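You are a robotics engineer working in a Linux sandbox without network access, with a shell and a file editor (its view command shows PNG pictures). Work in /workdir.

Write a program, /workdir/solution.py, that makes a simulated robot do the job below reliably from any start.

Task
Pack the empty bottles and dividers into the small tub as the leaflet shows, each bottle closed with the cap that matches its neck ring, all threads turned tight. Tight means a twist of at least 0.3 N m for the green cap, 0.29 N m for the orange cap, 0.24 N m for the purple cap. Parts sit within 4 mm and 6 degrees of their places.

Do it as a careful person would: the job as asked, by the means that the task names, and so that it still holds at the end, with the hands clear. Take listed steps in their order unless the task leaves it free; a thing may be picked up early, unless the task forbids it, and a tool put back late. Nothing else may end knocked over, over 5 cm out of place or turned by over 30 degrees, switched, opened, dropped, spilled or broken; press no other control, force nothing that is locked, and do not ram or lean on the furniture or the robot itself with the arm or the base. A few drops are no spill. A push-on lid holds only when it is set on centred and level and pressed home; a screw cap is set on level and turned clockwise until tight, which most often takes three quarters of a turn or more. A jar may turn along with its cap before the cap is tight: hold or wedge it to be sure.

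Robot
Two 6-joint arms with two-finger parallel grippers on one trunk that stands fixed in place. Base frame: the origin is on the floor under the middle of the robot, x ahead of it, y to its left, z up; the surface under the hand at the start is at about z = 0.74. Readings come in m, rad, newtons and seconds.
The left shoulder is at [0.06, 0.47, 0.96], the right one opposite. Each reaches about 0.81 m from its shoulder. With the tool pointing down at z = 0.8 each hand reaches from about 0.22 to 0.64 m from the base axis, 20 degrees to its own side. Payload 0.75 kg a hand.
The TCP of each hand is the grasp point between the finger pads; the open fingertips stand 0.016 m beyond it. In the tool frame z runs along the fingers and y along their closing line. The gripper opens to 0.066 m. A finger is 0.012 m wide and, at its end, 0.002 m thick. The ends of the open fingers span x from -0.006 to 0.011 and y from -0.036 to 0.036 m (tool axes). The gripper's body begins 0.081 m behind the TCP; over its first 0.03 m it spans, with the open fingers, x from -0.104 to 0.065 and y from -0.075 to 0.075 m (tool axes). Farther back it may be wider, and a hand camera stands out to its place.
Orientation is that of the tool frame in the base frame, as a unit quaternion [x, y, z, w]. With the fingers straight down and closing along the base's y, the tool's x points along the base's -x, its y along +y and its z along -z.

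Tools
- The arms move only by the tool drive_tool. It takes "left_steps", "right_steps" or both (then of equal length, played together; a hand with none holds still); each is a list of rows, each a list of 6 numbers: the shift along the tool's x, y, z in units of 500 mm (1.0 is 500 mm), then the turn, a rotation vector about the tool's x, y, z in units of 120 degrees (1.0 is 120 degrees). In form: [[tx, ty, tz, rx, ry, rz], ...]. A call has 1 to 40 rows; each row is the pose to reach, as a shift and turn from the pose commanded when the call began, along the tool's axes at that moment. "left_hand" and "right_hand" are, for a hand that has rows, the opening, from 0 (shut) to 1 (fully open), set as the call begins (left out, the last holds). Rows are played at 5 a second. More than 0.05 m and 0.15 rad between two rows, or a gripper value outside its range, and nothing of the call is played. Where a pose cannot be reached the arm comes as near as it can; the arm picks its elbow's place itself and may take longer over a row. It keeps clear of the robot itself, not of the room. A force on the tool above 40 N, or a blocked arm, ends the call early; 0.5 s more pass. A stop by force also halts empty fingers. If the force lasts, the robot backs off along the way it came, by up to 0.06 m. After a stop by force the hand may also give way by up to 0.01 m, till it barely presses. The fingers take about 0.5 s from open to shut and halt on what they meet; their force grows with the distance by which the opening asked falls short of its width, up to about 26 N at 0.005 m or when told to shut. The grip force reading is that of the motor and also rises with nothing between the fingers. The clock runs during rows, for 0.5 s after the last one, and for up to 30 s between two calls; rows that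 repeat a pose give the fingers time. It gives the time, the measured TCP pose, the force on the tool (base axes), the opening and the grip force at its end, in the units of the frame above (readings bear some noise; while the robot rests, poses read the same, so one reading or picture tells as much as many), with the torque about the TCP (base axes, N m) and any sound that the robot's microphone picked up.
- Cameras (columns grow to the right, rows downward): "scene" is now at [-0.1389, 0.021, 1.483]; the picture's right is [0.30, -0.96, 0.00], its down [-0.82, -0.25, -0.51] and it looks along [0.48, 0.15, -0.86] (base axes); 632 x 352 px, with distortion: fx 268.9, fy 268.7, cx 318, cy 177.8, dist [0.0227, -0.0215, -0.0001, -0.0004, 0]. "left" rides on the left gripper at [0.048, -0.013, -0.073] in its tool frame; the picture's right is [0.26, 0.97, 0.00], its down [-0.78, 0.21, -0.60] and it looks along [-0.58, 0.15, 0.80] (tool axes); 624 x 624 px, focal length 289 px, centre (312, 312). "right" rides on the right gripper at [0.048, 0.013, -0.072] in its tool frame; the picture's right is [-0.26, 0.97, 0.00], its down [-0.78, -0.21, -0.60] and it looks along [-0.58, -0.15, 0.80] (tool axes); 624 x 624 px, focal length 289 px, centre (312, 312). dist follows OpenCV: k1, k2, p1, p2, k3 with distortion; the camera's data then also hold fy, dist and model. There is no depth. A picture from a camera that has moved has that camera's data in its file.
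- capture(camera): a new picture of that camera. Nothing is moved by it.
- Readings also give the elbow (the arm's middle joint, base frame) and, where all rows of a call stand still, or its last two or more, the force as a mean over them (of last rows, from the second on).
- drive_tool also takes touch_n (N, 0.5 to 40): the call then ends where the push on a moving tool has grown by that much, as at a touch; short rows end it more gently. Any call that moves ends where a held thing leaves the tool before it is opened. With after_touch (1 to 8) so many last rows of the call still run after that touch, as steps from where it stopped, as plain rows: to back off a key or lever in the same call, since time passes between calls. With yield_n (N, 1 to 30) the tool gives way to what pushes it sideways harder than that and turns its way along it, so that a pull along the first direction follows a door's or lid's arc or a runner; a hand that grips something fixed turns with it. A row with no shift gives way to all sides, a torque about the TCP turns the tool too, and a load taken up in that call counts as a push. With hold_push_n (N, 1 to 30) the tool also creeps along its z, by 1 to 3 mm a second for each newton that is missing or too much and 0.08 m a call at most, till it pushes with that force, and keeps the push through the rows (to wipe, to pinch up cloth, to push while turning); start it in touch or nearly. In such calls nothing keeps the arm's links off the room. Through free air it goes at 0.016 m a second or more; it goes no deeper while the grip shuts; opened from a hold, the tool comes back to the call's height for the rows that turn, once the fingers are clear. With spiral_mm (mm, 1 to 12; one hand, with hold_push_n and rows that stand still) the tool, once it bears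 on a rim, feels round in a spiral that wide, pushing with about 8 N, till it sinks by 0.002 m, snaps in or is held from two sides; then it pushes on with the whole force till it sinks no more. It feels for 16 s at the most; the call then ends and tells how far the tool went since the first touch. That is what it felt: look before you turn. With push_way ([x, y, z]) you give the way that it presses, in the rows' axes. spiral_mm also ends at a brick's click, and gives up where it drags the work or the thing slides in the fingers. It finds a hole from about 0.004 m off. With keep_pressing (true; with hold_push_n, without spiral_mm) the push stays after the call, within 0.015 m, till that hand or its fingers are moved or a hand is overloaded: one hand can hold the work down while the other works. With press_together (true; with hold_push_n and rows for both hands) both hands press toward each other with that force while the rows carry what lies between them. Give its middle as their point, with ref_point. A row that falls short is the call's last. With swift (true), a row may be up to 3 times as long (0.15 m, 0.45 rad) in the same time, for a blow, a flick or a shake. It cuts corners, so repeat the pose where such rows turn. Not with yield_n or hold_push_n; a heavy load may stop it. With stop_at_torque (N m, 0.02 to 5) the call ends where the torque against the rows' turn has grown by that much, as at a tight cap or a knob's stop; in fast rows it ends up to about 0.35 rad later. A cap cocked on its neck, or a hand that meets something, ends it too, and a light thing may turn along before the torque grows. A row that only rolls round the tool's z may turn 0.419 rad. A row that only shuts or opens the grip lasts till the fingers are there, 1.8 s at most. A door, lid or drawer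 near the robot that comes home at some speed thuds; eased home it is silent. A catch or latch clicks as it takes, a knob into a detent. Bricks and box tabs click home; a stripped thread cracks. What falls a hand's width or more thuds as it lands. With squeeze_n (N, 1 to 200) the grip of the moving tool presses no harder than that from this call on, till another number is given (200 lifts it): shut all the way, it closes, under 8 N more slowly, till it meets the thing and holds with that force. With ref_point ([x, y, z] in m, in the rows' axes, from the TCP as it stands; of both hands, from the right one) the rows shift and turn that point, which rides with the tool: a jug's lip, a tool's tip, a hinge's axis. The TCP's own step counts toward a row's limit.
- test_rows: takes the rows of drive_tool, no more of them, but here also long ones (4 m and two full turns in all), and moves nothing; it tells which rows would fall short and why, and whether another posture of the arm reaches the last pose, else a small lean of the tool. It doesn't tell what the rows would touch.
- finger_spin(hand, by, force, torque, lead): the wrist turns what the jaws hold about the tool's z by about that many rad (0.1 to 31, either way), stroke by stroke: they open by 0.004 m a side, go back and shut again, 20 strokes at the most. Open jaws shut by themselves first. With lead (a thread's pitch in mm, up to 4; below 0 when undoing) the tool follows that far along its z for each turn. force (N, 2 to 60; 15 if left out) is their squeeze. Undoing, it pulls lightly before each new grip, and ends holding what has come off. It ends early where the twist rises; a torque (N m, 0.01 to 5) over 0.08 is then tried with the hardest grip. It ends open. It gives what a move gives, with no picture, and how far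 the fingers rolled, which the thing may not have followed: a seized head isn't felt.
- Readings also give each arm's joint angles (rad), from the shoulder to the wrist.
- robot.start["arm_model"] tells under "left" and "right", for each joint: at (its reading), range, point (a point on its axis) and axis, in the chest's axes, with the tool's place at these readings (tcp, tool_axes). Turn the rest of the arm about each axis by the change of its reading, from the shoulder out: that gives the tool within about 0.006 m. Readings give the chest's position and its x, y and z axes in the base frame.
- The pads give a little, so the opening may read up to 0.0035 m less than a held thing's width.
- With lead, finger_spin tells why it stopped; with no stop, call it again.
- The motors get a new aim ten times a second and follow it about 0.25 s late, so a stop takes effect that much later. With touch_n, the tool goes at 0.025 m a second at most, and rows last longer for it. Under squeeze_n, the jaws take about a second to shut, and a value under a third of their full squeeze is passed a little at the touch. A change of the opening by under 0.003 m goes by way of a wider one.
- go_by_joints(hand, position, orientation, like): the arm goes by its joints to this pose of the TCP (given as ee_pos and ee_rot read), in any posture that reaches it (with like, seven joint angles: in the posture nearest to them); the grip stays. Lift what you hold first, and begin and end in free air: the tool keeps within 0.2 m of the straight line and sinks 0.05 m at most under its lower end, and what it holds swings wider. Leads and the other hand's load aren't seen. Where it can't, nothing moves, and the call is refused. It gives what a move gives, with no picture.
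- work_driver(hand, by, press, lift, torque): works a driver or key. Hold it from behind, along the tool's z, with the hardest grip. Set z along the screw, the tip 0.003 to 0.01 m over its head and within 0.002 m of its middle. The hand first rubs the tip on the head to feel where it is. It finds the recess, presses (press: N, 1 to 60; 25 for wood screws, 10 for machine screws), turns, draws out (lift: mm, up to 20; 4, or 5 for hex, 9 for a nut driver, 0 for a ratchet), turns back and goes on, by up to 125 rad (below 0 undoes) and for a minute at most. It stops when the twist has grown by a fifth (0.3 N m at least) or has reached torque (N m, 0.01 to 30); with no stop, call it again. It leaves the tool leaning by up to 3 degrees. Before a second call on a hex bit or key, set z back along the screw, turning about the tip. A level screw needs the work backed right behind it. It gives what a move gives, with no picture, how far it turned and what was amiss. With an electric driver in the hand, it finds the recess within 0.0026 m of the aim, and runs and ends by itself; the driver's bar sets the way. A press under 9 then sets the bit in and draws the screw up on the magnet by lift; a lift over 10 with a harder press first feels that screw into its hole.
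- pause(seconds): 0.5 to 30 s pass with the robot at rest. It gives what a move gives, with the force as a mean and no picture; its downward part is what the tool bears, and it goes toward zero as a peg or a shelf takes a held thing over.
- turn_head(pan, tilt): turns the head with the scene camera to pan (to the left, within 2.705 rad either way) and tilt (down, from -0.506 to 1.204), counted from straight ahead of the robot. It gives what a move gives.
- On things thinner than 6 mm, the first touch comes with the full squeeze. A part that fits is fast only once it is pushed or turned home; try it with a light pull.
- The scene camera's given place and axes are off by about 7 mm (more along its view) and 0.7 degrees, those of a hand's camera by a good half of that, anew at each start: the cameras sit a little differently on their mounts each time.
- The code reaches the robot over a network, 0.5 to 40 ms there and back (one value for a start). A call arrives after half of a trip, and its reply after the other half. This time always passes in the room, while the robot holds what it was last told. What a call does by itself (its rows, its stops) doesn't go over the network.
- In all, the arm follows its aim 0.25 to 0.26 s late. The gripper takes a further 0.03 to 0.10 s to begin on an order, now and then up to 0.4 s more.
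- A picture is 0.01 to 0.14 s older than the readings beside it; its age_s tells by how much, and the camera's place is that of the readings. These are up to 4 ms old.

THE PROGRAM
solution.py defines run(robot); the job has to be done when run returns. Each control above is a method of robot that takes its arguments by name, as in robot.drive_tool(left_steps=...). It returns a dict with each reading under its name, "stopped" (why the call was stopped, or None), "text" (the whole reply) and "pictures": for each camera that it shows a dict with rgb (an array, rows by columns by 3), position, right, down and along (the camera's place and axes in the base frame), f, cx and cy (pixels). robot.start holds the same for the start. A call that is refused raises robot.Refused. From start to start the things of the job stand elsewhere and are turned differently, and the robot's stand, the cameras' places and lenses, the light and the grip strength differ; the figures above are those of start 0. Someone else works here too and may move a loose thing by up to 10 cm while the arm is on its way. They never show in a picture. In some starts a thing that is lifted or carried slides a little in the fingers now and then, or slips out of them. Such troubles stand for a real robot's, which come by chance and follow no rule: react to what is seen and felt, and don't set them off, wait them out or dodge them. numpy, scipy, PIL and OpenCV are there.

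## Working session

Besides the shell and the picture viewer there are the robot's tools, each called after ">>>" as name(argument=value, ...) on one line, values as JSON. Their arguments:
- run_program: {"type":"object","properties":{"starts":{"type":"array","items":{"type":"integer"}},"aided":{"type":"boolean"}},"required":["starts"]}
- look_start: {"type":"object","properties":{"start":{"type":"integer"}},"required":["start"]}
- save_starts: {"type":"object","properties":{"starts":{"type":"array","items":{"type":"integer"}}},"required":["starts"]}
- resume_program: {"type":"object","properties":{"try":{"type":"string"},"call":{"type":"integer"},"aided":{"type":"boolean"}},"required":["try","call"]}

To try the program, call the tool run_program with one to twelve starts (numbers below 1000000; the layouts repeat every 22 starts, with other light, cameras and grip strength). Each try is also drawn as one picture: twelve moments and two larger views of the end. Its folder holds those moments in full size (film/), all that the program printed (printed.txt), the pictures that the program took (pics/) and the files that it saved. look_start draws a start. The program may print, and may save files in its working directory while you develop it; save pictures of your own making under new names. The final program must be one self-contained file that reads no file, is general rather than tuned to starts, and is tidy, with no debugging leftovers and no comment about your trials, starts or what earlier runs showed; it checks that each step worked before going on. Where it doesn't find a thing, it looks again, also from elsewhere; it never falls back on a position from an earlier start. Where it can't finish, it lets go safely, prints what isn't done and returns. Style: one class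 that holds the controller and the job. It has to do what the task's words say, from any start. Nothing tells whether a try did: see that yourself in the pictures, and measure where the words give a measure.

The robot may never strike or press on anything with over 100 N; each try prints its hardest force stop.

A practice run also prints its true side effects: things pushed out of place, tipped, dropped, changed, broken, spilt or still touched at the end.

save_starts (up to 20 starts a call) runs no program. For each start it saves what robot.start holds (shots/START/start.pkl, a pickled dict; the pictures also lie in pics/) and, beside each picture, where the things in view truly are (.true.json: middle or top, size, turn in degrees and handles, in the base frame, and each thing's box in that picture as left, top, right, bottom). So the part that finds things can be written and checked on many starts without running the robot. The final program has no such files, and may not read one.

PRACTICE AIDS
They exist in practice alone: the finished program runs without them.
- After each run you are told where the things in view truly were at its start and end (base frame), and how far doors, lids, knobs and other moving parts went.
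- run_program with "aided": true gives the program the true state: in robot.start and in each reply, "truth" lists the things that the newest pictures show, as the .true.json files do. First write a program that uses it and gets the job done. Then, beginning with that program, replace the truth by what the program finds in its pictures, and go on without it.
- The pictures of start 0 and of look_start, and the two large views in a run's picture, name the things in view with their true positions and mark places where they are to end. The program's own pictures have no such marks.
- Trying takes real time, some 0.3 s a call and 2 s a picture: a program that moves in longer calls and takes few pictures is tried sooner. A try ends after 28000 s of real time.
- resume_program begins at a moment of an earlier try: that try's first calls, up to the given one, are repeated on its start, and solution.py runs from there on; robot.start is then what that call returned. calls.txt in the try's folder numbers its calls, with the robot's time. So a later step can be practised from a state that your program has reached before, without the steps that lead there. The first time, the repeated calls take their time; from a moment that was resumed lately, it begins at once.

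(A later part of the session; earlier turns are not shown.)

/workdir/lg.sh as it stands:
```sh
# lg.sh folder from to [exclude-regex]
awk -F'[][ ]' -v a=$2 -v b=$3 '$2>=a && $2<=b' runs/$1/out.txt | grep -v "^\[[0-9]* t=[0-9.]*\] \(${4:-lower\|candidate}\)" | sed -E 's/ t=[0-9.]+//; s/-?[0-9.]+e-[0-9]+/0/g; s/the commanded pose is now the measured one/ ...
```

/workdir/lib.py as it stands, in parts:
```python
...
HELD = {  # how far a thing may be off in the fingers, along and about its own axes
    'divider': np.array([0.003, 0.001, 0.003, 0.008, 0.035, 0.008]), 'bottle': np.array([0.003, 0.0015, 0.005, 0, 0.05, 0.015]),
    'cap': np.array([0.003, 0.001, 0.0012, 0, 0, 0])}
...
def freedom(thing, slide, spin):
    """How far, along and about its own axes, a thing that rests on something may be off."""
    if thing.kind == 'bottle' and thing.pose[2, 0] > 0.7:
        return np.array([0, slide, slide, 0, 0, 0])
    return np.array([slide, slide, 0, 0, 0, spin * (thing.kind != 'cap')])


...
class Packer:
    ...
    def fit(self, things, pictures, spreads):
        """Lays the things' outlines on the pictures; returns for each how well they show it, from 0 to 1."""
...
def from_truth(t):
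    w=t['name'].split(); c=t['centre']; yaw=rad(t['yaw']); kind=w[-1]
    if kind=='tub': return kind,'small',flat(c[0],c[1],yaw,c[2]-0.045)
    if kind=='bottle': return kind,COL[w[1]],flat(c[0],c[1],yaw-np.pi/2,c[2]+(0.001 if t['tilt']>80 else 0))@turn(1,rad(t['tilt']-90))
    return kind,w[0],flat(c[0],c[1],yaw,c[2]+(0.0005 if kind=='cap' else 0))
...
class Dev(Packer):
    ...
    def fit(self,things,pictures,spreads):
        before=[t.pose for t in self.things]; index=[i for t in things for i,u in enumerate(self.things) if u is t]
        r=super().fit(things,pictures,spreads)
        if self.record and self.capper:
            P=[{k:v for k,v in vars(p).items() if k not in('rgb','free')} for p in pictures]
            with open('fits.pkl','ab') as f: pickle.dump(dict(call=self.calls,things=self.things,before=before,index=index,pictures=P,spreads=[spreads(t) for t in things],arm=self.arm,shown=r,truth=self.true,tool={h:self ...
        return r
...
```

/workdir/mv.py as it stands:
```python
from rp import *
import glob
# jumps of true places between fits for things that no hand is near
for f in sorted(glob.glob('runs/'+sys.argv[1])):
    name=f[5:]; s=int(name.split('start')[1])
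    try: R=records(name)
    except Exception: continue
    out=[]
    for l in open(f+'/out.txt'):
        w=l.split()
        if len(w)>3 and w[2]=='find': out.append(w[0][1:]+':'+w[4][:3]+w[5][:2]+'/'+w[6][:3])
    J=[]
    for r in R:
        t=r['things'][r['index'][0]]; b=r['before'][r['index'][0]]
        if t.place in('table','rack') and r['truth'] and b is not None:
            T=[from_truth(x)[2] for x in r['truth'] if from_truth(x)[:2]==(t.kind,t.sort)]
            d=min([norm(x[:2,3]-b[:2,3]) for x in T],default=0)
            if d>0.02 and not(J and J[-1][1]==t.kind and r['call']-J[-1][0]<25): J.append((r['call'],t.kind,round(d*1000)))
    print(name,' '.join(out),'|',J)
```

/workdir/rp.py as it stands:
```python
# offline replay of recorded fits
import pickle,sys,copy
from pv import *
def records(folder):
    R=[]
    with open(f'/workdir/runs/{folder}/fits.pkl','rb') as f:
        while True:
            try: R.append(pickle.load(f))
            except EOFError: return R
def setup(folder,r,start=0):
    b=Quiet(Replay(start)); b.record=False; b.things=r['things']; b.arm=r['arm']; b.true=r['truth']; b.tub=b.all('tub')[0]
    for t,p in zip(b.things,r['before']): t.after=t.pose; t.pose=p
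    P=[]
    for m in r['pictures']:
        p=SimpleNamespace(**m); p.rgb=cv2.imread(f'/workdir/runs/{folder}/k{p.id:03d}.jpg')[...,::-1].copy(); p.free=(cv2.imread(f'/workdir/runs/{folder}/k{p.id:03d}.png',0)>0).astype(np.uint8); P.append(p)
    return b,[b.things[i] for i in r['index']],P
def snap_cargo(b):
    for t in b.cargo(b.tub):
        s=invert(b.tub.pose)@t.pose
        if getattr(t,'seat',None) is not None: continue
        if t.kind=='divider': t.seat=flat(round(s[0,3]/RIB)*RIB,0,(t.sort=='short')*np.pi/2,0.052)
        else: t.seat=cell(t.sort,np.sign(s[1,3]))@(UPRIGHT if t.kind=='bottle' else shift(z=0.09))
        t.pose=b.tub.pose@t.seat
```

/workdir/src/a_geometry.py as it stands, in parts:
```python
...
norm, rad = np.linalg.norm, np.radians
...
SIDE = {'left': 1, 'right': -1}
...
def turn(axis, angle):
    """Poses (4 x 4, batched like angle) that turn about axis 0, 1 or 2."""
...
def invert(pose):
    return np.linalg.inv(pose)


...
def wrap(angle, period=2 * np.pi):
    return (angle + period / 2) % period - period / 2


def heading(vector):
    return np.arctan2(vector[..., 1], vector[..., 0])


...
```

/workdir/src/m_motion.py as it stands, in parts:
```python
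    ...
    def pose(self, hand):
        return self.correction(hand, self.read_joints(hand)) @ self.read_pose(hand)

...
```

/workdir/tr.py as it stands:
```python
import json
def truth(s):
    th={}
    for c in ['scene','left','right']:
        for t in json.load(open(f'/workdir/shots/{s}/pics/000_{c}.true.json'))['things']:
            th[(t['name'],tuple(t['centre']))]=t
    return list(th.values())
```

```bash
cd /workdir; cat src/c_pictures.py
```

```text
# ---- Pictures ----
TINTS = {  # hue and its spread in degrees, and the saturation that counts in full
    'green': (76, 16, 0.3), 'orange': (17, 13, 0.35), 'purple': (276, 22, 0.22), 'blue': (227, 15, 0.35),
    'lime': (110, 65, 0.12), 'peach': (10, 42, 0.16), 'cherry': (325, 28, 0.1)}
LABELS = {'green': ('lime', -0.046, 0.027), 'orange': ('peach', -0.05, 0.026), 'purple': ('cherry', -0.018, 0.034)}
SURVEY = np.array([  # the left tool's place, yaw, pitch and roll for pictures of the whole table in many postures
    [0.49, 0.38, 0.98, -80, 60, 170], [0.31, 0.22, 1.08, -80, 50, 170], [0.45, 0.48, 1.02, -20, 50, 135],
    [0.33, 0.06, 1.02, -10, 20, -90], [0.54, 0.26, 1.06, -80, 40, -135], [0.25, 0.24, 1.00, -90, -30, 0],
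    [0.36, 0.30, 1.02, 0, 0, 0], [0.47, 0.26, 1.00, 80, 30, 170], [0.41, 0.20, 1.02, 80, 30, -170],
    [0.34, 0.02, 0.98, 30, 70, -135], [0.46, 0.38, 1.02, 90, -10, 135]])
FINGERTIP = np.array([[8.6, 32.5, 16], [-1.4, 32.5, 16], [-11, 34.7, -15], [15.3, 45, -15]]) / 1000  # corners, when open
SURE = {'tub': 0.4, 'divider': 0.6, 'cap': 0.7, 'bottle': 0.52}  # the share of its edges by which a thing is known
STEP = 0.0005
ACROSS = STEP * np.arange(-36, 37)  # where a picture is sampled across an edge


def camera_pose(picture):
    pose = shift(*picture['position'])
    pose[:3, :3] = Rotation.from_matrix(np.array([picture[key] for key in ('right', 'down', 'along')]).T).as_matrix()
    return pose


def unit(vectors):
    return vectors / np.maximum(norm(vectors, axis=-1, keepdims=True), 1e-9)


def project(picture, points):
    local = (points - picture.pose[:3, 3]) @ picture.pose[:3, :3]
    return local[..., :2] / np.maximum(local[..., 2:], 1e-3) * picture.focal + picture.centre


def sample(image, pixels):
    """The image at pixels (rows x columns x 2), zero outside of it."""
    return cv2.remap(image, np.clip(pixels, -9, 9999).astype(np.float32), None, cv2.INTER_LINEAR)


def free_of_fingers(picture, lens, opening):
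    """A mask of the picture, zero where the hand's own fingers are."""
    view, free = SimpleNamespace(pose=lens, focal=picture.focal, centre=picture.centre), np.zeros(picture.rgb.shape[:2], np.uint8)
    free[2:-2, 2:-2] = 1
    finger = np.vstack([hand_balls(opening)[:45, :3], [0.028, opening / 2 + 0.045, -0.04]])
    for side in (1, -1):
        pixels = project(view, finger[finger[:, 2] > -0.06] * [1, side, 1])
        cv2.fillConvexPoly(free, cv2.convexHull(np.clip(pixels, -9999, 9999).astype(np.int32)), 0)
    return cv2.erode(free, np.ones((9, 9)))


def colours_at(picture, points):
    return sample(picture.rgb, project(picture, points)).astype(np.float32) * picture.gain


def chroma(colours):
    """Hue and saturation as one complex number."""
    red, green, blue = np.moveaxis(colours, -1, 0)
    return (red - (green + blue) / 2 + 0.866j * (green - blue)) / ((red + green + blue) / 3 + 10)


def tint(chromas, name):
    """How much of the named colour there is, from 0 to 1."""
    hue, spread, full = TINTS[name]
    strength = abs(chromas) + 1e-6
    off = (1 - (chromas * complex(np.exp(-1j * rad(hue)))).real / strength) / float(1 - np.cos(rad(spread)))
    return np.minimum(strength / full, 1) * np.exp(-np.minimum(off * off, 20))


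def hidden(eye, points, solids):
    """Which of the points lie behind one of the solids, taken as boxes."""
    behind = np.zeros(len(points), bool)
    for to_local, half, radius in solids:
        start, size = carry(to_local, eye[None]), half + [0.9 * radius, 0.9 * radius, 0]
        ends = (np.array([-size, size])[:, None] - start) / (carry(to_local, points) - start + 1e-9)
        behind |= np.maximum(ends.min(0).max(1), 0) < np.minimum(ends.max(0).min(1), 0.985)
    return behind


def cap_place(picture, ray):
    """Where a cap lies that is seen along this ray (in the camera's frame)."""
    way = picture.pose[:3, :3] @ ray
    return picture.pose[:3, 3] + way * (picture.pose[2, 3] - TABLE - CAP_HEIGHT / 2) / max(-way[2], 0.01)


def cap_blobs(picture):
    """Colour and ray of all that looks like a cap on the table."""
    colours = cv2.blur(picture.rgb, (3, 3)).astype(np.float32) * picture.gain
    chromas, blobs = chroma(colours), []
    for colour in COLUMNS:
        mask = cv2.morphologyEx((tint(chromas, colour) > 0.55).astype(np.uint8), cv2.MORPH_OPEN, np.ones((3, 3)))
        count, labels, stats, centres = cv2.connectedComponentsWithStats(mask)
        for k in np.flatnonzero(stats[1:, 4] > 120) + 1:
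            ray = unit(np.r_[(centres[k] - picture.centre) / picture.focal, 1])
            way, distance = picture.pose[:3, :3] @ ray, norm(cap_place(picture, ray) - picture.pose[:3, 3])
            area = CAP_RADIUS * (-np.pi * CAP_RADIUS * way[2] + 2 * CAP_HEIGHT * norm(way[:2]))
            if distance > 0.6 or not 0.7 < stats[k, 4] * ray[2] ** 3 * (distance / picture.focal) ** 2 / area < 1.35:
                continue
            blob = (labels == k).astype(np.uint8)
            around = (cv2.dilate(blob, np.ones((13, 13))) > cv2.dilate(blob, np.ones((7, 7))))
            if picture.free[around].all() and np.percentile(abs(chromas[around]), 80) < 0.16:
                blobs.append((colour, ray))
    return blobs


# ---- Outlines ----
def lathe(*profile):
    """Points on circles round the x axis, each given by its x and its radius."""
    angle = np.arange(24) * np.pi / 12
    return np.vstack([np.c_[0 * angle + x, radius * np.cos(angle), radius * np.sin(angle)] for x, radius in profile])


def corners(*half):
    return np.array(list(itertools.product((-1, 1), repeat=3))) * half


def parts_of(thing):
    """What shows of a thing: points, colour, and the width of the band through them (0 for their convex hull)."""
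    if thing.kind == 'tub':
        bend = [np.array([x, y]) * (0.094, 0.0615) + 0.006 * np.array([np.cos(angle), np.sin(angle)])
                for quarter, (x, y) in enumerate(((1, 1), (-1, 1), (-1, -1), (1, -1)))
                for angle in (quarter + np.array([0, 0.5, 1])) * np.pi / 2]
        return [(np.c_[bend, np.full(12, 0.088)], None, 0.006)]
    if thing.kind == 'fingers':
        return [(FINGERTIP * [1, side, 1], None, 0) for side in (1, -1)]
    if thing.kind == 'divider':
        return [(corners(DIVIDER_LENGTH[thing.sort] / 2, 0.002, DIVIDER_HEIGHT / 2), 'blue', 0)]
    if thing.kind == 'cap':
        return [(lathe((-0.0075, CAP_RADIUS), (0.0065, CAP_RADIUS), (0.0075, 0.0145))[:, ::-1], thing.sort, 0)]
    _, low, high = LABELS[thing.sort]
    body = lathe((-0.094, 0.022), (-0.088, 0.027), (0.032, 0.027), (0.045, 0.0245), (0.056, 0.02), (0.065, 0.014))
    neck = [(lathe((0.0805, 0.0135)), thing.sort, 0.003), (lathe((0.082, 0.0125), (0.094, 0.0125)), None, 0)]
    return neck if thing.place == 'tub' else neck + [(body, None, 0), (lathe((low, 0.0273), (high, 0.0273)), None, 0)]


def outline(vertices, eye, band):
    """Points along a band or round a hull as seen from the eye, the way along it and the way out across it."""
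    middle = vertices.mean(0)
    if not band:
        local = carry(rod(eye, middle, 0)[0], vertices)
        depth = local[:, 2:] + norm(middle - eye) / 2
        vertices = vertices[cv2.convexHull((local[:, :2] / np.maximum(depth, 0.005)).astype(np.float32), returnPoints=False)[:, 0]]
    sides = np.roll(vertices, -1, 0) - vertices
    ends = np.cumsum(norm(sides, axis=1))
    places = np.linspace(0, ends[-1], int(np.clip(ends[-1] / 0.006, 24, 90)), endpoint=False) + 0.001
    k = np.searchsorted(ends, places)
    along = unit(sides[k])
    points = vertices[k] + sides[k] - (ends[k] - places)[:, None] * along
    out = unit(np.cross(along, points - eye))
    return points, along, out * np.sign(((points - middle) * out).sum(1))[:, None]


def edge_strength(colours, colour, width):
    """For rows of colours across an edge or a band: how much each sample looks like it, from 0 to 1."""
    def at(values, offset, blur):
        values = ndimage.gaussian_filter1d(values, blur / STEP, axis=1, mode='nearest')
        return values[:, np.clip(np.arange(len(ACROSS)) + round(offset / STEP), 0, len(ACROSS) - 1)]

    light = np.log(colours + 25)
    if width:
        amount = tint(chroma(colours), colour) if colour else 5 * light.mean(-1)
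        middle, (inner, outer) = at(amount, 0, width / 4), (at(amount, side * 0.9 * width, width / 4) for side in (-1, 1))
        rise = np.maximum(middle - (inner + outer) / 2 - 0.25 * abs(inner - outer), 0)
        return rise / (rise + 0.4)
    step = norm(at(light, STEP, STEP) - at(light, -STEP, STEP), axis=-1)
    step /= step + 0.15
    if colour is None:
        return 0.6 * step
    amount = tint(chroma(colours), colour)
    return step * np.clip(1.5 * at(amount, -0.0015, STEP) - at(amount, 0.0015, STEP), 0, 1)


def trace_edges(part, thing, picture, solids):
    """Samples the picture across the edges that it should show of a thing itself or of a part that sits in it."""
    eye, found = (invert(part.pose) @ picture.pose)[:3, 3], []
    for vertices, colour, width in parts_of(part):
        if colour is None and part is not thing:
            continue
        points, along, out = outline(vertices, eye, width)
        world = carry(part.pose, points)
        seen = sample(picture.free, project(picture, world[None]))[0] > 0
        if colour and width:  # the far side of a ring is behind the neck
            seen &= (unit(points * [0, 1, 1]) * unit((eye - points) * [0, 1, 1])).sum(1) > -0.35
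        seen[seen] = ~hidden(picture.pose[:3, 3], world[seen], solids + picture.other_arm)
        if seen.any():
            rows = carry(part.pose, points[seen, None] + ACROSS[:, None] * out[seen, None])
            colours = sum(colours_at(picture, rows + offset * (along[seen] @ part.pose[:3, :3].T)[:, None])
                          for offset in (-0.001, 0, 0.001)) / 3
            strength = edge_strength(colours, colour, width) * sample(picture.free, project(picture, rows))
            found.append((points[seen], out[seen], strength, np.full(seen.sum(), colour is not None)))
    if not found:
        return None
    points, out, strength, tinted = map(np.concatenate, zip(*found))
    seat = invert(thing.pose) @ part.pose
    return SimpleNamespace(thing=thing, picture=picture, points=carry(seat, points), out=out @ seat[:3, :3].T,
                           strength=strength, tinted=tinted, play=0 if part is thing else PLAY[part.kind])


def best_shift(traces, spread, random):
    """The move of the thing, within about this spread, that lays its edges on the strongest ones in the pictures."""
    slopes = np.vstack([np.c_[trace.out, np.cross(trace.points, trace.out)] for trace in traces]) * spread / STEP
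    strength = np.vstack([ndimage.uniform_filter1d(trace.strength, 1 + 2 * round(trace.play / STEP))
                          * (1 + 300 * trace.play) for trace in traces])
    leaders, scatter, rows = np.zeros((1, 6)), 1.0, np.arange(len(slopes))
    for blur, count in ((4, 900), (3, 400), (2, 300), (1.5, 200)):
        table = np.pad(ndimage.gaussian_filter1d(strength, blur, axis=1, mode='constant'), ((0, 0), (1, 1)))
        moves = np.vstack([leaders, leaders[random.integers(len(leaders), size=count)] + random.normal(0, scatter, (count, 6))])
        moves *= np.asarray(spread) > 0
        columns = np.clip(moves @ slopes.T + len(ACROSS) / 2 + 1, 0, len(ACROSS) + 1).astype(int)
        score = table[rows, columns].mean(1) * np.exp(-0.012 * (moves ** 2).sum(1))
        leaders, scatter = moves[np.argsort(-score)[:10]], scatter * 0.4
    return twist(leaders[0] * spread)


def sight_of(trace, reach):
    """Takes the strongest edge near each of the traced points as seen."""
    strength = trace.strength
    k = np.clip((strength * np.exp(-0.5 * (ACROSS / (reach + trace.play)) ** 2)).argmax(1), 2, len(ACROSS) - 3)
    rows = np.arange(len(k))
    k += np.array([strength[rows, k + j] for j in (-1, 0, 1)]).argmax(0) - 1
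    before, peak, after = (strength[rows, k + j] for j in (-1, 0, 1))
    offset = ACROSS[k] + STEP * np.clip(0.5 * (after - before) / np.maximum(2 * peak - before - after, 1e-6), -0.5, 0.5)
    to_camera = invert(trace.picture.pose) @ trace.thing.pose
    rays, out = unit(carry(to_camera, trace.points + offset[:, None] * trace.out)), trace.out @ to_camera[:3, :3].T
    trace.planes = unit(out - (out * rays).sum(1, keepdims=True) * rays)
    trace.weights = np.where(peak > 0.15, peak, 0) / (1 + (trace.play / 0.0007) ** 2)
    trace.match = (peak > 0.2) & (abs(offset) < 0.0015 + trace.play)
    trace.offset = offset  #dev
    return trace


def quality(sights):
    """The share of a thing's edges that were found; the coloured ones count as much as all the others."""
    if not sights:
        return 0.0
    match, tinted, out = (np.concatenate([getattr(sight, key) for sight in sights]) for key in ('match', 'tinted', 'out'))
    if sights[0].thing.kind == 'tub':  # edges along it and across it must both show, and so must the necks in it
        weights = out.T[:2, None] ** 2 * np.array([tinted, ~tinted])
        necks = np.concatenate([np.ones(6)] + [sight.match for sight in sights if sight.play == PLAY['bottle']])
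        return float(min(*(weights @ match / (weights.sum(-1) + 3)).max(1), necks.mean()))
    counts = np.array([tinted.sum(), (~tinted).sum()])
    return float(np.average([match[tinted].sum(), match[~tinted].sum()] / (counts + 3), weights=np.minimum(counts, 12)))
```

```bash
cd /workdir; grep -n "SPREAD\|^REACH\|^STAND\|^OPEN" src/a_geometry.py; cat pv.py | head -40; ls runs | tr '\n' ' '; df -h /workdir | tail -1
```

```text
22:OPEN_POSTURE = np.array([0, -0.15, 1.6, 0, 1.1, 0])  # high over the table and well away from the shoulder
23:REACH = 0.583  # farther from the shoulder, the wrist is too near the stretched arm
24:STAND = np.array([0.186, 1, 0.84])  # how far the robot's own stand reaches
26:ARM_SPREAD = np.repeat([0.025, 0.025, 0.0008, 0.005], 3)  # how far joint readings and camera mounts may be off
27:CAMERA_SPREAD = np.repeat([0.001, 0.004], 3)  # and what then remains unknown of a camera's pose
# offline helpers for the perception
import pickle,glob,sys,json
from lib import *
from tr import truth
STARTS=[0,1,2,3,4,5,6,7,9,14,17,18]
def load(s):
    D=pickle.load(open(glob.glob(f'/workdir/runs/02[45]_start{s}/survey.pkl')[0],'rb'))
    for d in D: d['pic']['rgb']=cv2.imdecode(d['pic']['rgb'],1)
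    return D
def true_things(s): return [SimpleNamespace(kind=k,sort=so,pose=p,place='table') for k,so,p in map(from_truth,truth(s))]
def sheet(I,cols,out='v/a.png',z=1):
    I=list(I)
    while len(I)%cols: I.append(I[0]*0)
    im=np.vstack([np.hstack(I[i:i+cols]) for i in range(0,len(I),cols)])
    cv2.imwrite(out,cv2.resize(im,None,fx=z,fy=z,interpolation=cv2.INTER_AREA)[...,::-1])
class Replay:
    Refused=Exception
    def __init__(r,s): r.start=pickle.load(open(f'/workdir/shots/{s}/start.pkl','rb'))
    def capture(r,camera): return dict(pictures={camera:r.pic})
class Quiet(Dev):
    record=False
    def note(self,*a):
        if self.verbose: print(*a)
    verbose=False
def survey_of(s):
    b=Quiet(Replay(s)); P=[]
    for d in load(s)[1:]:
        b.state=d['state']; b.robot.pic=d['pic']; P.append(b.snap(d['cam']))
    return b,P
def calibrated(s):
    b,P=survey_of(s); A=pickle.load(open(f'v/cal{s}.pkl','rb'))
    for h in SIDE: b.arm[h].offset=A[h].offset; b.arm[h].mount=A[h].mount; b.arm[h].seat=A[h].seat; b.arm[h].gain[:]=A[h].gain
    for p in P: p.pose=b.camera(p)
    return b,P
def draw(p,sights,z=1,box=None):
    im=cv2.convertScaleAbs(p.rgb,alpha=1.4); x0,y0,w=box or (0,0,624)
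    im=cv2.resize(im[y0:y0+w,x0:x0+w],None,fx=z,fy=z,interpolation=cv2.INTER_CUBIC)
    for x in sights:
        if x.picture is p:
            for u,m in zip(project(p,carry(x.thing.pose,x.points)),x.match): cv2.circle(im,(((u-[x0,y0]+0.5)*z-0.5)*8).astype(int),8,(255,255,0) if m else (255,0,0),-1,cv2.LINE_AA,3)
002_start1 004_start0 005_start0 006_start0 007_start0 007_start9 008_start0 009_start0 010_start0 011_start0 012_start0 013_start0 014_start0 014_start5 014_start9 015_start0 015_start9 016_start0 016_start9 017_start9 018_start9 019_start9 020_start9 021_start9 022_start9 023_start9 024_start0 024_start1 024_start14 024_start17 024_start18 024_start2 024_start3 024_start4 024_start5 024_start6 024_start7 024_start9 025_start0 025_start4 025_start5 025_start9 026_start1 026_start10 026_start11 026_start12 026_start13 026_start14 026_start15 026_start2 026_start3 026_start6 026_start7 026_start8 027_start13 027_start15 027_start16 027_start17 027_start4 027_start5 028_start16 029_start16 030_start18 030_start19 030_start20 030_start21 030_start22 030_start28 030_start29 030_start30 030_start31 030_start34 030_start35 030_start37 /dev/vda        252G  5.7G   76G   7% /
```

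```bash
cd /workdir; python3 tg.py '030*' | cut -c1-260; grep -H '!!' runs/030_start30/out.txt | grep -v 'torque grew' | cut -c1-300; python3 mv.py '030*' | cut -c1-250 | head -30
```

```text
== 030_start18
gre  [532 H50 h4.7 h0.4 D-2.0(z194 t1 d1.0) S304T(262,b-76) R S440F(125,b-76) 4/125 29/125 40/124 41/122 42/121 45/119
ora  [595 H52 h3.4 h1.8 h0.1 D-2.1(z194 t1 d0.0) S290T(153,b-66) R S435F(8,b-66) -13/8 11/8 33/7 37/6b-67 41/5 38/4b-68 42/4b-69 47/3
pur  [661 H52 h6.9 h0.8 h1.8 h0.5 D-0.9(z194 t0 d1.4) S292T(132,b-66) R S437F(348,b-67) -7/348 21/347 35/346 40/345
gre  [766 H50 h2.3 h2.1 h0.8 h0.8 h0.2 D-2.5(z194 t1 d1.0) S292T(324,b-108) R S435F(183,b-109) -19/182 19/182 36/182 41/180 44/178
ora  [853 H51 h3.8 h0.5 D-1.3(z192 t1 d1.0) S292T(219,b-27) R S446F(66,b-27) 6/66 31/65 32/64 30/62 31/61 43/59 61/59
pur  [932 H52 h4.1 h0.2 D-1.5(z192 t1 d1.4) S304T(234,b-27) R S451F(88,b-27) 16/89b-28 40/88
== 030_start19
== 030_start20
gre  [510 H51 h1.3 h1.2 h0.2 D-2.2(z194 t1 d1.0) S300T(317,b-78) R S439F(178,b-78) -3/178 26/177 36/176 37/175 45/174 43/172 46/171 47/169
ora  [580 H51 h4.5 h1.6 h0.5 D-7.4(z200 t1 d1.0) h1.9 h1.0 h0.2 D-8.1(z200 t1 d1.0) h1.4 h0.2 D-7.9(z202 t1 d0.9) h1.6 h1.4 h1.1 h0.9 h0.4 D-1.9(z194 t1 d1.4) S303T(178,b-73) R S432F(49,b-73) -8/49 13/48 33/48 46/46 44/45 49/44
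pur  [687 H51 h5.0 h1.5 h1.5 h0.9 h0.3 D-1.3(z194 t0 d1.4) S291T(80,b-57) R S439F(293,b-57) -6/293 21/293 38/292 46/290
gre  [791 H51 h2.0 h1.4 h0.4 D-3.2(z194 t2 d1.0) S291T(234,b-82) R S435F(90,b-82) -21/90 16/90 43/89 41/88 44/87 47/85
ora  [872 H51 h4.6 h1.8 h0.7 h0.3 D-1.1(z194 t0 d1.4) S304T(172,b-51) R S448F(29,b-52) -8/28 28/28 28/27 39/25 58/25
pur  [959 H51 h8.9 h1.5 h0.2 D-1.0(z192 t1 d0.0) S300T(184,b-52) R S448F(37,b-52) -8/37 28/36 30/35 43/34
== 030_start21
gre  [477 H51 h1.2 h0.8 h0.6 D0.1(z192 t0 d1.0) S303T(180,b84) R S437F(46,b84) -24/46 9/47b83 36/46 46/45
ora  [545 H52 h2.8 h1.3 h1.6 h0.2 D-0.2(z192 t0 d0.0) S290T(160,b59) R S450F(4,b56) 1/4 29/4 30/2 32/1 32/359 42/0b55 42/359 45/359
pur  [621 H52 h4.6 h0.5 D1.2(z192 t0 d0.0) S295T(10,b69) R S437F(228,b70) 7/227 21/226 22/225 28/224 32/224b69 34/222 34/221 31/219 32/218 32/216 47/215
gre  [738 H52 h3.9 h1.1 h0.4 D0.6(z194 t1 d1.0) S296T(355,b130) R S438F(214,b130) 4/214 37/213 35/212 39/211 45/209 42/208 40/206 44/205 49/204
ora  [819 H52 h2.5 h1.0 h1.8 h0.7 h0.3 D-8.0(z200 t1 d2.0) h1.0 h0.4 D-0.9(z192 t1 d1.4) S292T(4,b111) R S435F(222,b111) 5/221 26/221 39/221b110 22/221b108 35/221b107 40/221b106 40/220 49/218
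pur  [920 H52 h1.9 h1.0 h4.6 [968 H52 h2.0 h2.4 h1.3 h0.3 D0.5(z194 t1 d0.0) R S297T(11,b130) R S438F(230,b130) -17/230 15/228b131 37/229b130 46/228
== 030_start22
gre  [576 H52 h4.2 h2.0 h1.5 h0.3 D-2.3(z194 t1 d1.0) S299T(209,b-27) R S436F(72,b-26) -9/72 20/71 32/70 38/69 32/68 41/66 40/65 46/64
ora  [656 H52 h3.4 h0.2 D-0.1(z192 t0 d1.0) S303T(169,b-70) R S434F(37,b-70) -8/37 29/37 40/36 41/35 49/33
pur  [711 H52 h3.3 h0.3 D-0.8(z194 t1 d1.0) S290T(109,b-56) R S435F(324,b-56) -8/324 25/324 38/323 37/321
gre  [801 H51 h4.6 h1.0 h1.5 h0.9 h2.1 D-2.3(z194 t1 d2.3) S291T(200,b-52) R S435F(55,b-52) -8/55 13/55 42/54 45/53 47/51
ora  [900 H51 h5.0 h0.5 D0.0(z192 t0 d1.5) S304T(154,b-53) R S444F(14,b-53) 1/14 30/13 32/12 25/10 31/9 31/8 52/7
pur  [983 H51 h4.6 h1.1 h0.0 D-9.0(z202 t1 d1.1) h1.7 h0.7 h0.4 D-1.9(z194 t1 d1.0) S300T(172,b-52) R S437F(34,b-52) 9/34 21/33 24/32 28/31 23/29 32/27 33/26 24/24 27/23 27/22 55/21
== 030_start28
gre  [490 H52 h4.6 h0.3 D-1.0(z194 t0 d1.4) S302T(237,b100) R S434F(104,b100) -4/103 22/103 40/102 41/101 46/100
ora  [541 H52 h3.7 h0.6 D0.2(z194 t0 d0.0) S290T(342,b59) R S449F(187,b56) 9/187 31/186 30/185 30/183 31/182 43/182b55 51/182
pur  [602 H51 h1.4 h0.1 D2.0(z192 t1 d1.0) S294T(63,b73) R S446F(272,b73) 17/272 29/271 31/269 32/268 37/267
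== 030_start29
gre  [521 H51 [557 H51 [602 H51 h3.6 h0.1 D1.7(z192 t0 d1.2) R S297T(204,b100) R S436F(64,b101) -18/64 6/63 42/63 51/62
ora  [659 H51 h4.1 h1.1 h0.9 h0.5 D-0.2(z192 t0 d1.4) S289T(348,b104) R S451F(188,b104) 21/188 49/188
pur  [716 H50 h2.4 h0.4 D1.7(z192 t1 d0.0) S302T(338,b84) R S446F(194,b84) 0/194 31/193 30/192 27/191 40/190
gre  [824 H51 h4.0 h0.2 D0.3(z194 t0 d1.5) S305T(234,b135) R S438F(101,b135) -17/101 19/101 33/100 40/99 40/97 39/96 48/95
ora  [905 H50 h5.9 h0.5 D-1.2(z192 t1 d1.4) S291T(256,b75) R S436F(112,b75) -16/112 16/112 41/111 45/110
pur  [974 H51 h3.2 h0.8 h0.5 D0.1(z194 t0 d0.9) S294T(300,b74) R S436F(158,b74) -9/158 31/158 39/157 37/155 40/154
== 030_start30
gre  [537 H50 h2.9 h0.7 h1.2 h1.1 h0.4 D-0.5(z194 t0 d0.0) S293T(305,b109) R S436F(162,b109) -5/162 20/162 46/161 49/160
ora  [609 H52 h1.7 h0.8 h0.2 D-1.4(z194 t1 d1.0) S290T(66,b99) R S444F(273,b99) 5/272 28/272 31/271 36/269 30/268 31/266 41/265 46/265
pur  [679 H52 h3.3 h1.4 h2.0 h0.5 D-0.8(z192 t1 d1.4) R S298T(51,b89) R S446F(264,b89) 3/263 31/263 33/262 32/260 32/259 44/259b88
gre  [801 H51 h2.6 h0.1 D-1.2(z194 t1 d1.0) S304T(250,b135) R S437F(117,b135) 3/117 31/117 37/116 36/114 41/113 45/111
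ora  [881 H51 h3.3 h0.8 h0.1 D-0.3(z192 t1 d0.0) S291T(311,b45) R S434F(167,b45) -6/167 14/167 40/166 43/165 43/163 46/162
pur  [967 H50 h4.2 h0.9 h0.6 D-0.5(z194 t1 d1.0) S294T(301,b78) R S438F(156,b78) -3/156 16/155 41/154
...  !!left stopped in row 8 (left hand): the force on the tool passed
== 030_start31
gre  [461 H51 h1.6 h0.6 h1.2 h1.1 h0.6 D-1.6(z194 t1 d1.4) S300T(311,b-81) R S442F(169,b-81) -7/169 27/168 43/167 48/167
ora  [530 H52 h1.3 h2.2 h0.7 h0.6 D-1.6(z194 t1 d1.0) S303T(154,b-68) R S432F(25,b-68) -10/25 24/25 40/24 43/22 39/21 49/19
pur  [598 H52 h6.0 h0.8 h0.8 h0.4 D-2.1(z194 t1 d0.0) S291T(197,b-68) R S439F(49,b-68) -20/49 11/49 37/48 44/47
gre  [699 H50 h1.9 h0.9 h0.5 D-8.8(z200 t1 d0.0) h0.4 D-1.7(z194 t0 d1.0) S291T(198,b-51) R S433F(55,b-51) -18/55 13/55 41/54 44/53 47/52
ora  [778 H51 h3.2 h0.7 h0.3 D-1.5(z194 t1 d1.0) S304T(150,b-27) R S450F(4,b-27) 7/4 30/3 58/3
pur  [848 H52 h4.8 h0.3 D-1.4(z192 t1 d0.0) S300T(177,b-35) R S450F(28,b-36) -1/28 26/27 62/27
== 030_start34
gre  [566 H52 h1.7 h0.6 h0.4 D-0.1(z192 t1 d0.0) S300T(214,b-40) R S436F(80,b-42) -6/80 22/79 29/78 40/78b-43 34/77b-44 30/76 38/75 31/74b-45 38/72 44/71 45/70
ora  [643 H51 h4.1 h0.6 h0.7 h0.4 D-0.7(z194 t1 d1.0) S304T(158,b-50) R S437F(25,b-50) -17/25 16/24 37/24 45/23
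pur  [703 H50 h7.8 h1.3 h1.3 h1.1 h1.1 D-1.1(z194 t1 d1.4) S291T(103,b-49) R S438F(317,b-49) -9/317 22/316 37/316 41/314
gre  [822 H52 h2.7 h2.0 h0.3 D-1.3(z194 t1 d1.4) S290T(333,b-98) R S434F(190,b-98) -10/190 10/189 39/188 38/187 46/186
ora  [899 H50 h5.5 h0.7 h2.6 [953 H50 h2.5 h1.2 h0.8 h0.7 h0.4 D0.3(z194 t1 d0.0) S304T(265,b-54) R S448F(122,b-54) -10/122 30/121 32/120 48/119
pur  [1043 H52 h4.8 h0.6 h0.4 D-1.9(z194 t1 d0.0) R S298T(267,b-56) R S446F(117,b-55) -5/117 23/117 28/116 31/114 47/114
== 030_start35
gre  [434 H52 h4.7 h1.3 h1.3 h0.9 h0.3 D-3.1(z194 t1 d0.9) S303T(65,b61) R S435F(292,b61) -13/292 14/292 37/291 44/290 43/289 49/288b60
ora  [509 H51 h2.6 h1.1 h0.5 D-0.3(z192 t0 d0.0) S291T(26,b57) R S448F(231,b56) 5/231 32/230 29/229 25/227 47/227
pur  [575 H52 h2.0 h0.2 D-5.1(z200 t1 d0.0) h0.9 h0.9 h0.1 D-5.6(z200 t1 d0.0) h1.6 h0.4 D0.4(z194 t0 d0.9) S294T(345,b65) R S444F(197,b65) -2/197 23/197 28/196 31/194 33/193 31/191 36/190 44/189
== 030_start37
gre  [487 H50 h5.2 h0.1 D0.1(z192 t0 d0.9) S303T(46,b111) R S435F(274,b111) -22/274 16/274 42/273 42/272 46/270 46/269
ora  [548 H52 h4.8 h1.0 h0.2 D-1.0(z194 t0 d1.0) S289T(287,b60) R S449F(128,b60) -1/128 26/128 28/126 44/126
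pur  [611 H51 h7.1 h0.4 D1.2(z194 t1 d1.0) S293T(20,b76) R S469F(203,b76) 32/203 52/203
gre  [704 H50 h1.5 h0.1 D-5.1(z200 t1 d1.5) h1.9 h0.5 D-5.8(z200 t2 d1.5) h1.8 h0.4 D1.4(z194 t1 d1.4) S296T(357,b108) R S442F(212,b108) -6/211 18/211 39/210 39/209 51/208
ora  [793 H50 h1.5 h0.1 D-6.7(z200 t1 d0.0) h0.3 D-7.0(z200 t1 d1.0) h5.0 h2.2 h0.2 D-0.8(z194 t1 d0.9) S292T(298,b133) R S435F(155,b133) -15/155 15/154 37/154 46/152
pur  [874 H51 h3.6 h0.7 h1.1 h0.5 D0.6(z194 t0 d1.0) R S297T(354,b114) R S440F(212,b114) -13/212 27/211 36/210 43/209
runs/030_start30/out.txt:[1062 t=1791.5] !! left stopped in row 8 (left hand): the force on the tool passed its limit at 42 N (the readings are from after the stop); the commanded pose is now the measured one [centre_bottles shift_bottle glide follow play]
030_start18 168:tubsm/tab | []
030_start19 152:tubsm/tab 172:tubsm/tab 212:tubsm/tab 227:tubsm/tab | [(172, 'tub', 100)]
030_start20 78:botpu/tab 227:divsh/rac 1043:cappu/tub | []
030_start21  | []
030_start22  | []
030_start28  | []
030_start29 385:botpu/tab | []
030_start30 72:botpu/tab 85:botgr/tab 159:tubsm/tab 1053:cappu/tub | []
030_start31 370:botpu/tab | []
030_start34 97:botpu/tab 191:tubsm/tab 205:tubsm/tab | []
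030_start35 106:tubsm/tab | [(106, 'tub', 84)]
030_start37  | []
```

```bash
cd /workdir; cat > ev4.py <<'E'
from rp import *
import glob, lib
def square(hold):
    y=hold[:3,1]; s=np.sign(y[1]); R=Rotation.align_vectors([[0,s,0]],[y])[0].as_matrix(); h=hold.copy(); h[:3,:3]=R@hold[:3,:3]
    h[1,3]=0; return h
out={}
for f in sorted(glob.glob('runs/030_start*')+glob.glob('runs/027_start*')):
    f=f.split('/')[1]; R=[r for r in records(f) if r['things'][r['index'][0]].kind=='divider' and r['things'][r['index'][0]].place=='hand' and len(r['index'])==2]
    for c in sorted({r['call'] for r in R}):
        r0=[r for r in R if r['call']==c][0]; d=r0['things'][r0['index'][0]]; tub=r0['things'][r0['index'][1]]
        T=[t for t in r0['truth'] if t['name'].endswith('divider')]; t=min(T,key=lambda t:norm(np.array(t['centre'])-d.pose[:3,3])); u=[t for t in r0['truth'] if t['name'].endswith('tub')]
        if not u or (invert(tub.pose)@d.pose)[2,3]>0.162: continue
        U=from_truth(u[0])[2]; U=U@turn(2,np.pi*(U[:3,0]@tub.pose[:3,0]<0)); B=invert(U)@from_truth(t)[2]
        for v in 'abcd':
            r=pickle.loads(pickle.dumps(r0)); b,(D,Tub),P=setup(f,r); h=[h for h in SIDE if b.arm[h].held is D][0]
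            if v!='a': D.pose=r['tool'][h]@square(invert(r['tool'][h])@D.pose)
            sp=HELD['divider'].copy()
            if v=='c': sp[[3,5]]=0.004
            if v=='d': sp[[1,3,5]]=[0.0005,0.002,0.002]
            q=b.fit([D,Tub],P,lambda o: sp if o is D else freedom(o,0.002,0.01))[0]
            a=invert(Tub.pose)@D.pose; e=(invert(a)@B)[:3,3]*1000
            out.setdefault(v,[]).append([f=='030_start19',(B-a)[0,3]*1000,(B-a)[1,3]*1000,np.degrees(wrap(heading(B[:3,0])-heading(a[:3,0]),np.pi)),np.degrees(np.arcsin(a[2,1])),q,D.sort=='long'])
for v,x in out.items():
    x=np.array(x,float)
    for k in (0,1):
        y=x[x[:,0]==k][:,1:6]; print(v,k,len(y),'mean',y.mean(0).round(2),'rms',np.sqrt((y**2).mean(0)).round(2),'max',abs(y).max(0).round(1))
E
time python3 ev4.py
```

```text
a 0 53 mean [ 0.22  0.1  -0.03  0.02  0.92] rms [0.64 0.66 0.47 0.17 0.92] max [2.1 1.7 1.1 0.4 1. ]
a 1 8 mean [ 1.34  0.57 -2.02 -0.09  0.65] rms [1.93 0.94 2.36 0.24 0.66] max [3.4 1.6 3.2 0.4 0.8]
b 0 53 mean [ 0.2   0.1  -0.02  0.01  0.92] rms [0.63 0.66 0.47 0.16 0.92] max [2.1 1.6 1.1 0.4 1. ]
b 1 8 mean [-0.26  0.26 -0.33  0.27  0.64] rms [0.46 0.78 0.66 0.43 0.64] max [0.9 1.6 1.2 0.6 0.8]
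c 0 53 mean [ 0.19  0.1  -0.01  0.01  0.92] rms [0.62 0.65 0.45 0.16 0.92] max [2.  1.8 1.  0.5 1. ]
c 1 8 mean [-0.27  0.06 -0.18  0.21  0.64] rms [0.47 0.67 0.53 0.37 0.64] max [0.8 1.2 1.  0.5 0.8]
d 0 53 mean [ 0.18  0.1   0.   -0.    0.92] rms [0.63 0.64 0.44 0.23 0.92] max [2.  1.9 1.  0.7 1. ]
d 1 8 mean [-0.23 -0.03 -0.12  0.07  0.64] rms [0.52 0.58 0.46 0.32 0.64] max [1.  1.2 0.9 0.6 0.8]
real	0m38.149s
user	1m0.765s
sys	0m0.611s
```

```bash
cd /workdir; bash lg.sh 030_start29 515 606 'candidate\|lower' 200 | head -30; echo; bash lg.sh 030_start30 1000 1200 'candidate\|lower' 200 | head -50
```

```text
[518] spot bottle green k114 0.7309 [0.0 -5.2 -5.3 -0.0 0.0 0.0] | err [2.7 -13.6 -0.0] tilt 0 in tub [-61.5 -42.0 98.0] true [-65.3 -30.4 98.0]
[521] hold bottle green k114 0.0513 [-1.1 -0.1 -0.9 -1.5 -0.1 4.0] 4.637 0.01112 0.8603 | err [-0.3 -12.6 -1.0] tilt 1 in tub [-61.5 -42.0 98.0] true [-62.1 -30.1 99.0]
[523] spot bottle green k115 0.4375 [0.0 -1.1 -12.8 -0.0 0.0 0.0] | err [1.897 0.02057 0] tilt 1 in tub [-64.9 -29.6 98.0] true [-62.1 -30.1 98.0]
[532] held cap green k116 0 0 [0.8125] [-1.596 0.007803 0.2923 0 0 0] | err [1.891 0.8585 -1.766] tilt 1
[537] spot cap green k117 0.8889 [-0.5582 1.963 0 0 0 0] | err [3.037 0.4418 0] tilt 0
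[539] spot cap green k118 0.8889 [-0.2579 0.4495 0 0 0 0] | err [2.587 0.1839 0] tilt 0
[544] take left cap green width 0.0297 miss [-0.6 -0.4 -1.0 1.9 4.0 -2.8]
[552] spot bottle green k119 0.7048 [0 -0.2704 -2.3 0 0 0] | err [1.2 -11.4 -0.0] tilt 0 in tub [-62.1 -39.7 98.0] true [-63.4 -29.6 98.0]
[557] hold bottle green k119 0.051 [0.581 0.4487 -0.7444 -3.002 -0.7907 2.526] 3.954 0.008436 0.8601 | err [1.2 -10.4 -0.0] tilt 0 in tub [-62.1 -39.7 98.0] true [-63.0 -30.5 98.0]
[559] spot bottle green k120 0.4692 [0.0 1.0 -9.0 -0.0 0.0 0.0] | err [0.9686 -2.311 0] tilt 0 in tub [-66.1 -31.6 98.0] true [-63.4 -29.6 98.0]
[568] held cap green k121 0 0 [0.8235] [-0.6068 0.1653 0.6057 0 0 0] | err [1.127 0.3972 -1.437] tilt 0
[573] spot cap green k122 0.8889 [-1.269 -2.001 0 0 0 0] | err [2.001 -0.2686 0] tilt 0
[576] spot tub small k123 0.8831 [-2.0 2.3 0.0 0.0 0.0 -4.6] | err [3.4 1.2 0.0] tilt 0 yaw -0.3335
[579] steered tub small k123 [-0.002224 0.001675 -0.01627] [-0.3 0.7 -0.4 3.9 4.1 -2.8] | err [3.4 1.2 0.0] tilt 0 yaw -0.3335
[582] spot tub small k124 0.8113 [3.1 -0.8 0.0 0.0 0.0 15.4] | err [3.6 0.8 0.0] tilt 0 yaw -0.3824
[582] station [0.3866 0.1758 -0.443] [0.385 0.175 2.688] -0.01967 -0.01078
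[585] spot cap green k125 0.8889 [0.3167 0.5481 0 0 0 0] | err [1.453 0.0481 0] tilt 0
[589] take left cap green width 0.03 miss [-1.2 -0.7 -2.3 -2.5 4.4 2.9]
[597] spot bottle green k126 0.7233 [0.0 -1.7 9.1 0.0 -0.0 0.0] | err [1.6 -9.9 0.0] tilt 0 in tub [-60.5 -40.5 98.0] true [-63.4 -29.6 98.0]
[602] hold bottle green k126 0.0513 [-1.4 1.0 1.1 -2.7 -5.5 4.1] 3.162 0.01137 0.8578 | err [0.6 -9.9 0.0] tilt 0 in tub [-60.5 -40.5 98.0] true [-62.5 -29.2 98.0]
[604] spot bottle green k127 0.7868 [0.0 -0.1 -10.4 0.0 -0.0 0.0] | err [1.589 0.4898 0] tilt 0 in tub [-64.0 -30.7 98.0] true [-62.5 -29.2 98.0]
[604] held cap green k127 0 0 [0.8235 0.8229] [-0.6268 0.3094 0.3176 0 0 0] | err [2.141 1.343 -2.709] tilt 0 in tub [-67.0 -32.3 225.8] true [-65.7 -31.8 228.5]
[604] cap hover cap green k127 [3.6 0.1 -33.8 4.2 3.5 -3.6] [-0.5923 0.3094 2.584] | err [2.141 1.343 -2.709] tilt 0 in tub [-67.0 -32.3 225.8] true [-65.7 -31.8 228.5]

[1000] checkpoint cap1purple call 1000 cpu 56.75 wall 18:25:43
[1015] spot tub small k168 0.9484 [1.5 1.0 0.0 0.0 0.0 -10.0] | err [3.2 1.9 0.0] tilt 0 yaw -0.5647
[1015] inspect cap green k168 0.9495 [2.27 2.546 0] | err [1.57 2.984 -1.366] tilt 0 in tub [-62.9 -30.1 187.1] true [-65.0 -29.4 188.5]
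[1015] inspect cap orange k168 0.9293 [-3.3 2.9 0.0] | err [2.055 3.087 -1.444] tilt 0 in tub [-3.3 -29.7 187.1] true [-5.0 -29.4 188.5]
[1015] inspect cap purple k168 0.9255 [0.2794 -0.4983 0] | err [3.4 2.9 -1.7] tilt 0 in tub [65.5 32.1 186.8] true [65.7 32.2 188.5]
[1015] inspect cap green k168 0.9444 [-0.4797 0.0616 0] | err [2.0 3.6 -1.7] tilt 0 in tub [-65.7 32.7 186.8] true [-67.0 34.1 188.5]
[1015] inspect cap orange k168 0.9192 [2.2 -3.2 -0.0] | err [2.264 3.031 -1.333] tilt 0 in tub [2.2 29.4 187.2] true [1.4 29.7 188.5]
[1015] inspect cap purple k168 0.825 [2.547 1.738 0] | err [2.527 2.239 -1.677] tilt 0 in tub [67.7 -30.9 186.8] true [66.9 -31.8 188.5]
[1017] spot cap green k169 0.8889 [-1.026 -0.9968 0 0 0 0] | err [3.0 3.3 -1.4] tilt 0 in tub [-64.0 -31.0 187.1] true [-65.0 -29.4 188.5]
[1024] shifted cap green k169 [-0.1519 -0.005504 0.1697 -0.3593 1.72 -2.508] | err [0.9618 2.316 -1.366] tilt 0 in tub [-64.0 -31.0 187.1] true [-66.2 -31.3 188.5]
[1028] spot cap orange k170 0.8889 [-0.5162 -1.127 0 0 0 0] | err [3.1 3.8 -1.4] tilt 0 in tub [-3.8 -30.8 187.1] true [-5.0 -29.4 188.5]
[1036] shifted cap orange k170 [-0.03664 0.07667 0.03745 -0.3629 -0.4617 0.3558] | err [4.1 -0.2 -1.4] tilt 0 in tub [-3.8 -30.8 187.1] true [-2.1 -32.4 188.5]
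[1040] spot cap orange k171 0.8889 [-0.4554 -0.7071 0 0 0 0] | err [3.0 3.4 -1.3] tilt 0 in tub [1.7 28.6 187.2] true [1.4 29.7 188.5]
[1049] shifted cap orange k171 [-0.4 0.2 -0.4 0.4 4.3 -2.2] | err [2.0 6.4 -2.3] tilt 0 in tub [1.7 28.6 187.2] true [-1.0 31.7 189.5]
[1053] spot cap purple k172 0.4815 [2.0 -8.9 0.0 0.0 0.0 0.0] | err [3.4 2.9 -2.7] tilt 3 in tub [69.7 -39.8 186.8] true [69.1 -39.8 189.5]
[1053] find again cap purple tub
[1060] spot tub small k175 0.6233 [0.363 -0.6425 0 0 0 2.825] | err [3.122 2.912 0] tilt 0 yaw -0.4588
[1060] spot cap purple k175 0.84 [4.9 -6.6 0.0 0.0 0.0 0.0] | err [2.6 3.3 -1.5] tilt 3 in tub [70.1 -39.2 188.0] true [69.1 -39.8 189.5]
[1062] !! left stopped in row 8 (left hand): the force on the tool passed its limit at 42 N (the readings are from after the stop);  [centre_bottles shift_bottle glide follow play]
[1082] spot tub small k179 0.5391 [-0.7 2.1 0.0 -0.0 -0.0 4.3] | err [6.7 6.8 0.0] tilt 0 yaw -2.21
[1082] inspect cap green k179 0.9091 [1.052 0.2186 0] | err [4.5 5.0 -1.3] tilt 0 in tub [-64.1 -32.4 187.2] true [-66.3 -33.0 188.5]
[1082] inspect cap orange k179 0.734 [-7.9 -9.7 -0.0] | err [19.7 12.9 -0.5] tilt 1 in tub [-7.9 -42.3 188.0] true [-0.6 -30.9 188.5]
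[1082] inspect cap purple k179 0.5222 [4.5 3.1 0.0] | err [18.5 15.2 -1.8] tilt 8 in tub [69.7 35.7 187.7] true [77.6 45.8 189.5]
[1082] inspect cap green k179 0.954 [-0.3344 1.098 0] | err [2.5 6.2 -1.0] tilt 0 in tub [-65.5 33.7 187.5] true [-67.5 33.2 188.5]
[1082] inspect cap orange k179 0.0303 [-4.5 -3.0 -0.0] | err [-19.2 -47.7 -0.3] tilt 1 in tub [-4.5 29.6 188.2] true [-0.6 -30.9 188.5]
[1082] inspect cap purple k179 0.06452 [0.2 6.2 0.0] | err [4.4 5.9 -1.9] tilt 1 in tub [65.4 -26.4 186.6] true [63.0 -31.1 188.5]
[1083] off [2.9 1.3 -21.6 31.7 32.5 3.1]
[1086] spot cap orange k180 0.7407 [9.8 15.0 0.0 -0.0 0.0 0.0] | err [3.7 2.9 -0.5] tilt 0 in tub [2.0 -27.4 188.0] true [0.8 -33.5 188.5]
[1088] spot cap purple k181 0.8889 [-7.0 1.8 0.0 -0.0 0.0 0.0] | err [2.604 3.113 -0.8429] tilt 0 in tub [62.7 37.6 187.7] true [62.8 28.9 188.5]
[1098] shifted cap purple k181 [0.5159 -0.2203 -0.06701 -0.8968 -2.403 1.787] | err [-2.396 2.113 -0.8429] tilt 0 in tub [62.7 37.6 187.7] true [60.5 29.0 188.5]
[1102] spot cap orange k182 0.8889 [0.2 4.2 0.0 -0.0 0.0 0.0] | err [2.4 3.7 -0.3] tilt 0 in tub [-4.3 33.9 188.2] true [-3.1 30.3 188.5]
[1110] shifted cap orange k182 [-0.6 0.8 -1.3 4.4 2.7 0.3] | err [7.4 4.7 -1.3] tilt 1 in tub [-4.3 33.9 188.2] true [0.8 33.6 189.5]
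[1114] spot cap purple k183 0.8889 [-3.2 -2.0 0.0 -0.0 0.0 0.0] | err [3.2 4.0 -1.9] tilt 0 in tub [62.2 -28.4 186.6] true [62.7 -32.7 188.5]
[1126] shifted cap purple k183 [-0.5539 0.1166 0.3911 -0.7282 -0.8019 0.02923] | err [-0.8401 -1.026 -1.852] tilt 0 in tub [62.2 -28.4 186.6] true [62.2 -35.7 188.5]
[1143] spot tub small k187 0.9511 [-2.0 1.8 0.0 0.0 -0.0 3.7] | err [3.5 2.6 0.0] tilt 0 yaw 0.1139
[1143] inspect cap green k187 0.9192 [1.248 -1.229 0] | err [1.7 3.2 -1.5] tilt 0 in tub [-64.0 -33.8 187.0] true [-65.6 -34.4 188.5]
[1143] inspect cap orange k187 0.9495 [1.357 -0.361 0] | err [1.64 3.036 -1.607] tilt 0 in tub [1.4 -33.0 186.9] true [-0.2 -33.6 188.5]
[1143] inspect cap purple k187 0.9255 [-0.7599 -2.518 0] | err [3.5 2.8 -1.9] tilt 0 in tub [64.4 30.1 186.6] true [64.5 30.3 188.5]
[1143] inspect cap green k187 0.9333 [0.01427 -2.256 0] | err [1.76 2.983 -1.679] tilt 0 in tub [-65.2 30.3 186.8] true [-66.7 29.6 188.5]
[1143] inspect cap orange k187 0.9293 [0.8699 2.188 0] | err [2.284 3.065 -1.083] tilt 0 in tub [0.9 34.8 187.4] true [-0.3 34.5 188.5]
[1143] inspect cap purple k187 0.7805 [-3.2 -2.2 -0.0] | err [3.001 2.872 -1.246] tilt 0 in tub [62.0 -34.8 187.3] true [61.7 -34.8 188.5]
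[1145] spot cap purple k188 0.8889 [-0.09258 -0.7621 0 0 0 0] | err [3.5 3.5 -1.2] tilt 0 in tub [61.9 -35.6 187.3] true [61.7 -34.8 188.5]
[1151] shifted cap purple k188 [-0.3237 0.7061 -0.4253 2.236 2.562 0.1703] | err [6.5 4.5 -2.2] tilt 0 in tub [61.9 -35.6 187.3] true [63.8 -32.5 189.5]
[1168] spot tub small k192 0.942 [-0.1916 0.0527 0 0 0 0.0607] | err [3.5 2.6 0.0] tilt 0 yaw 0.09782
[1168] inspect cap green k192 0.9293 [1.298 -1.26 0] | err [1.6 3.3 -1.4] tilt 0 in tub [-63.9 -33.9 187.1] true [-65.6 -34.4 188.5]
[1168] inspect cap orange k192 0.9394 [1.411 -0.4267 0] | err [1.618 3.183 -1.476] tilt 0 in tub [1.4 -33.0 187.0] true [-0.2 -33.6 188.5]
[1168] inspect cap purple k192 0.9043 [-0.7519 -2.462 0] | err [3.5 2.9 -1.9] tilt 0 in tub [64.4 30.1 186.6] true [64.5 30.3 188.5]
[1168] inspect cap green k192 0.9341 [-0.03787 -2.186 0] | err [1.761 2.96 -1.578] tilt 0 in tub [-65.2 30.4 186.9] true [-66.7 29.6 188.5]
[1168] inspect cap orange k192 0.9192 [0.7951 2.124 0] | err [2.372 3.148 -1.281] tilt 0 in tub [0.8 34.7 187.2] true [-0.3 34.5 188.5]
[1168] inspect cap purple k192 0.8125 [-1.318 0.74 0] | err [2.884 2.319 -1.16] tilt 0 in tub [63.9 -31.9 187.3] true [63.8 -32.5 188.5]
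```

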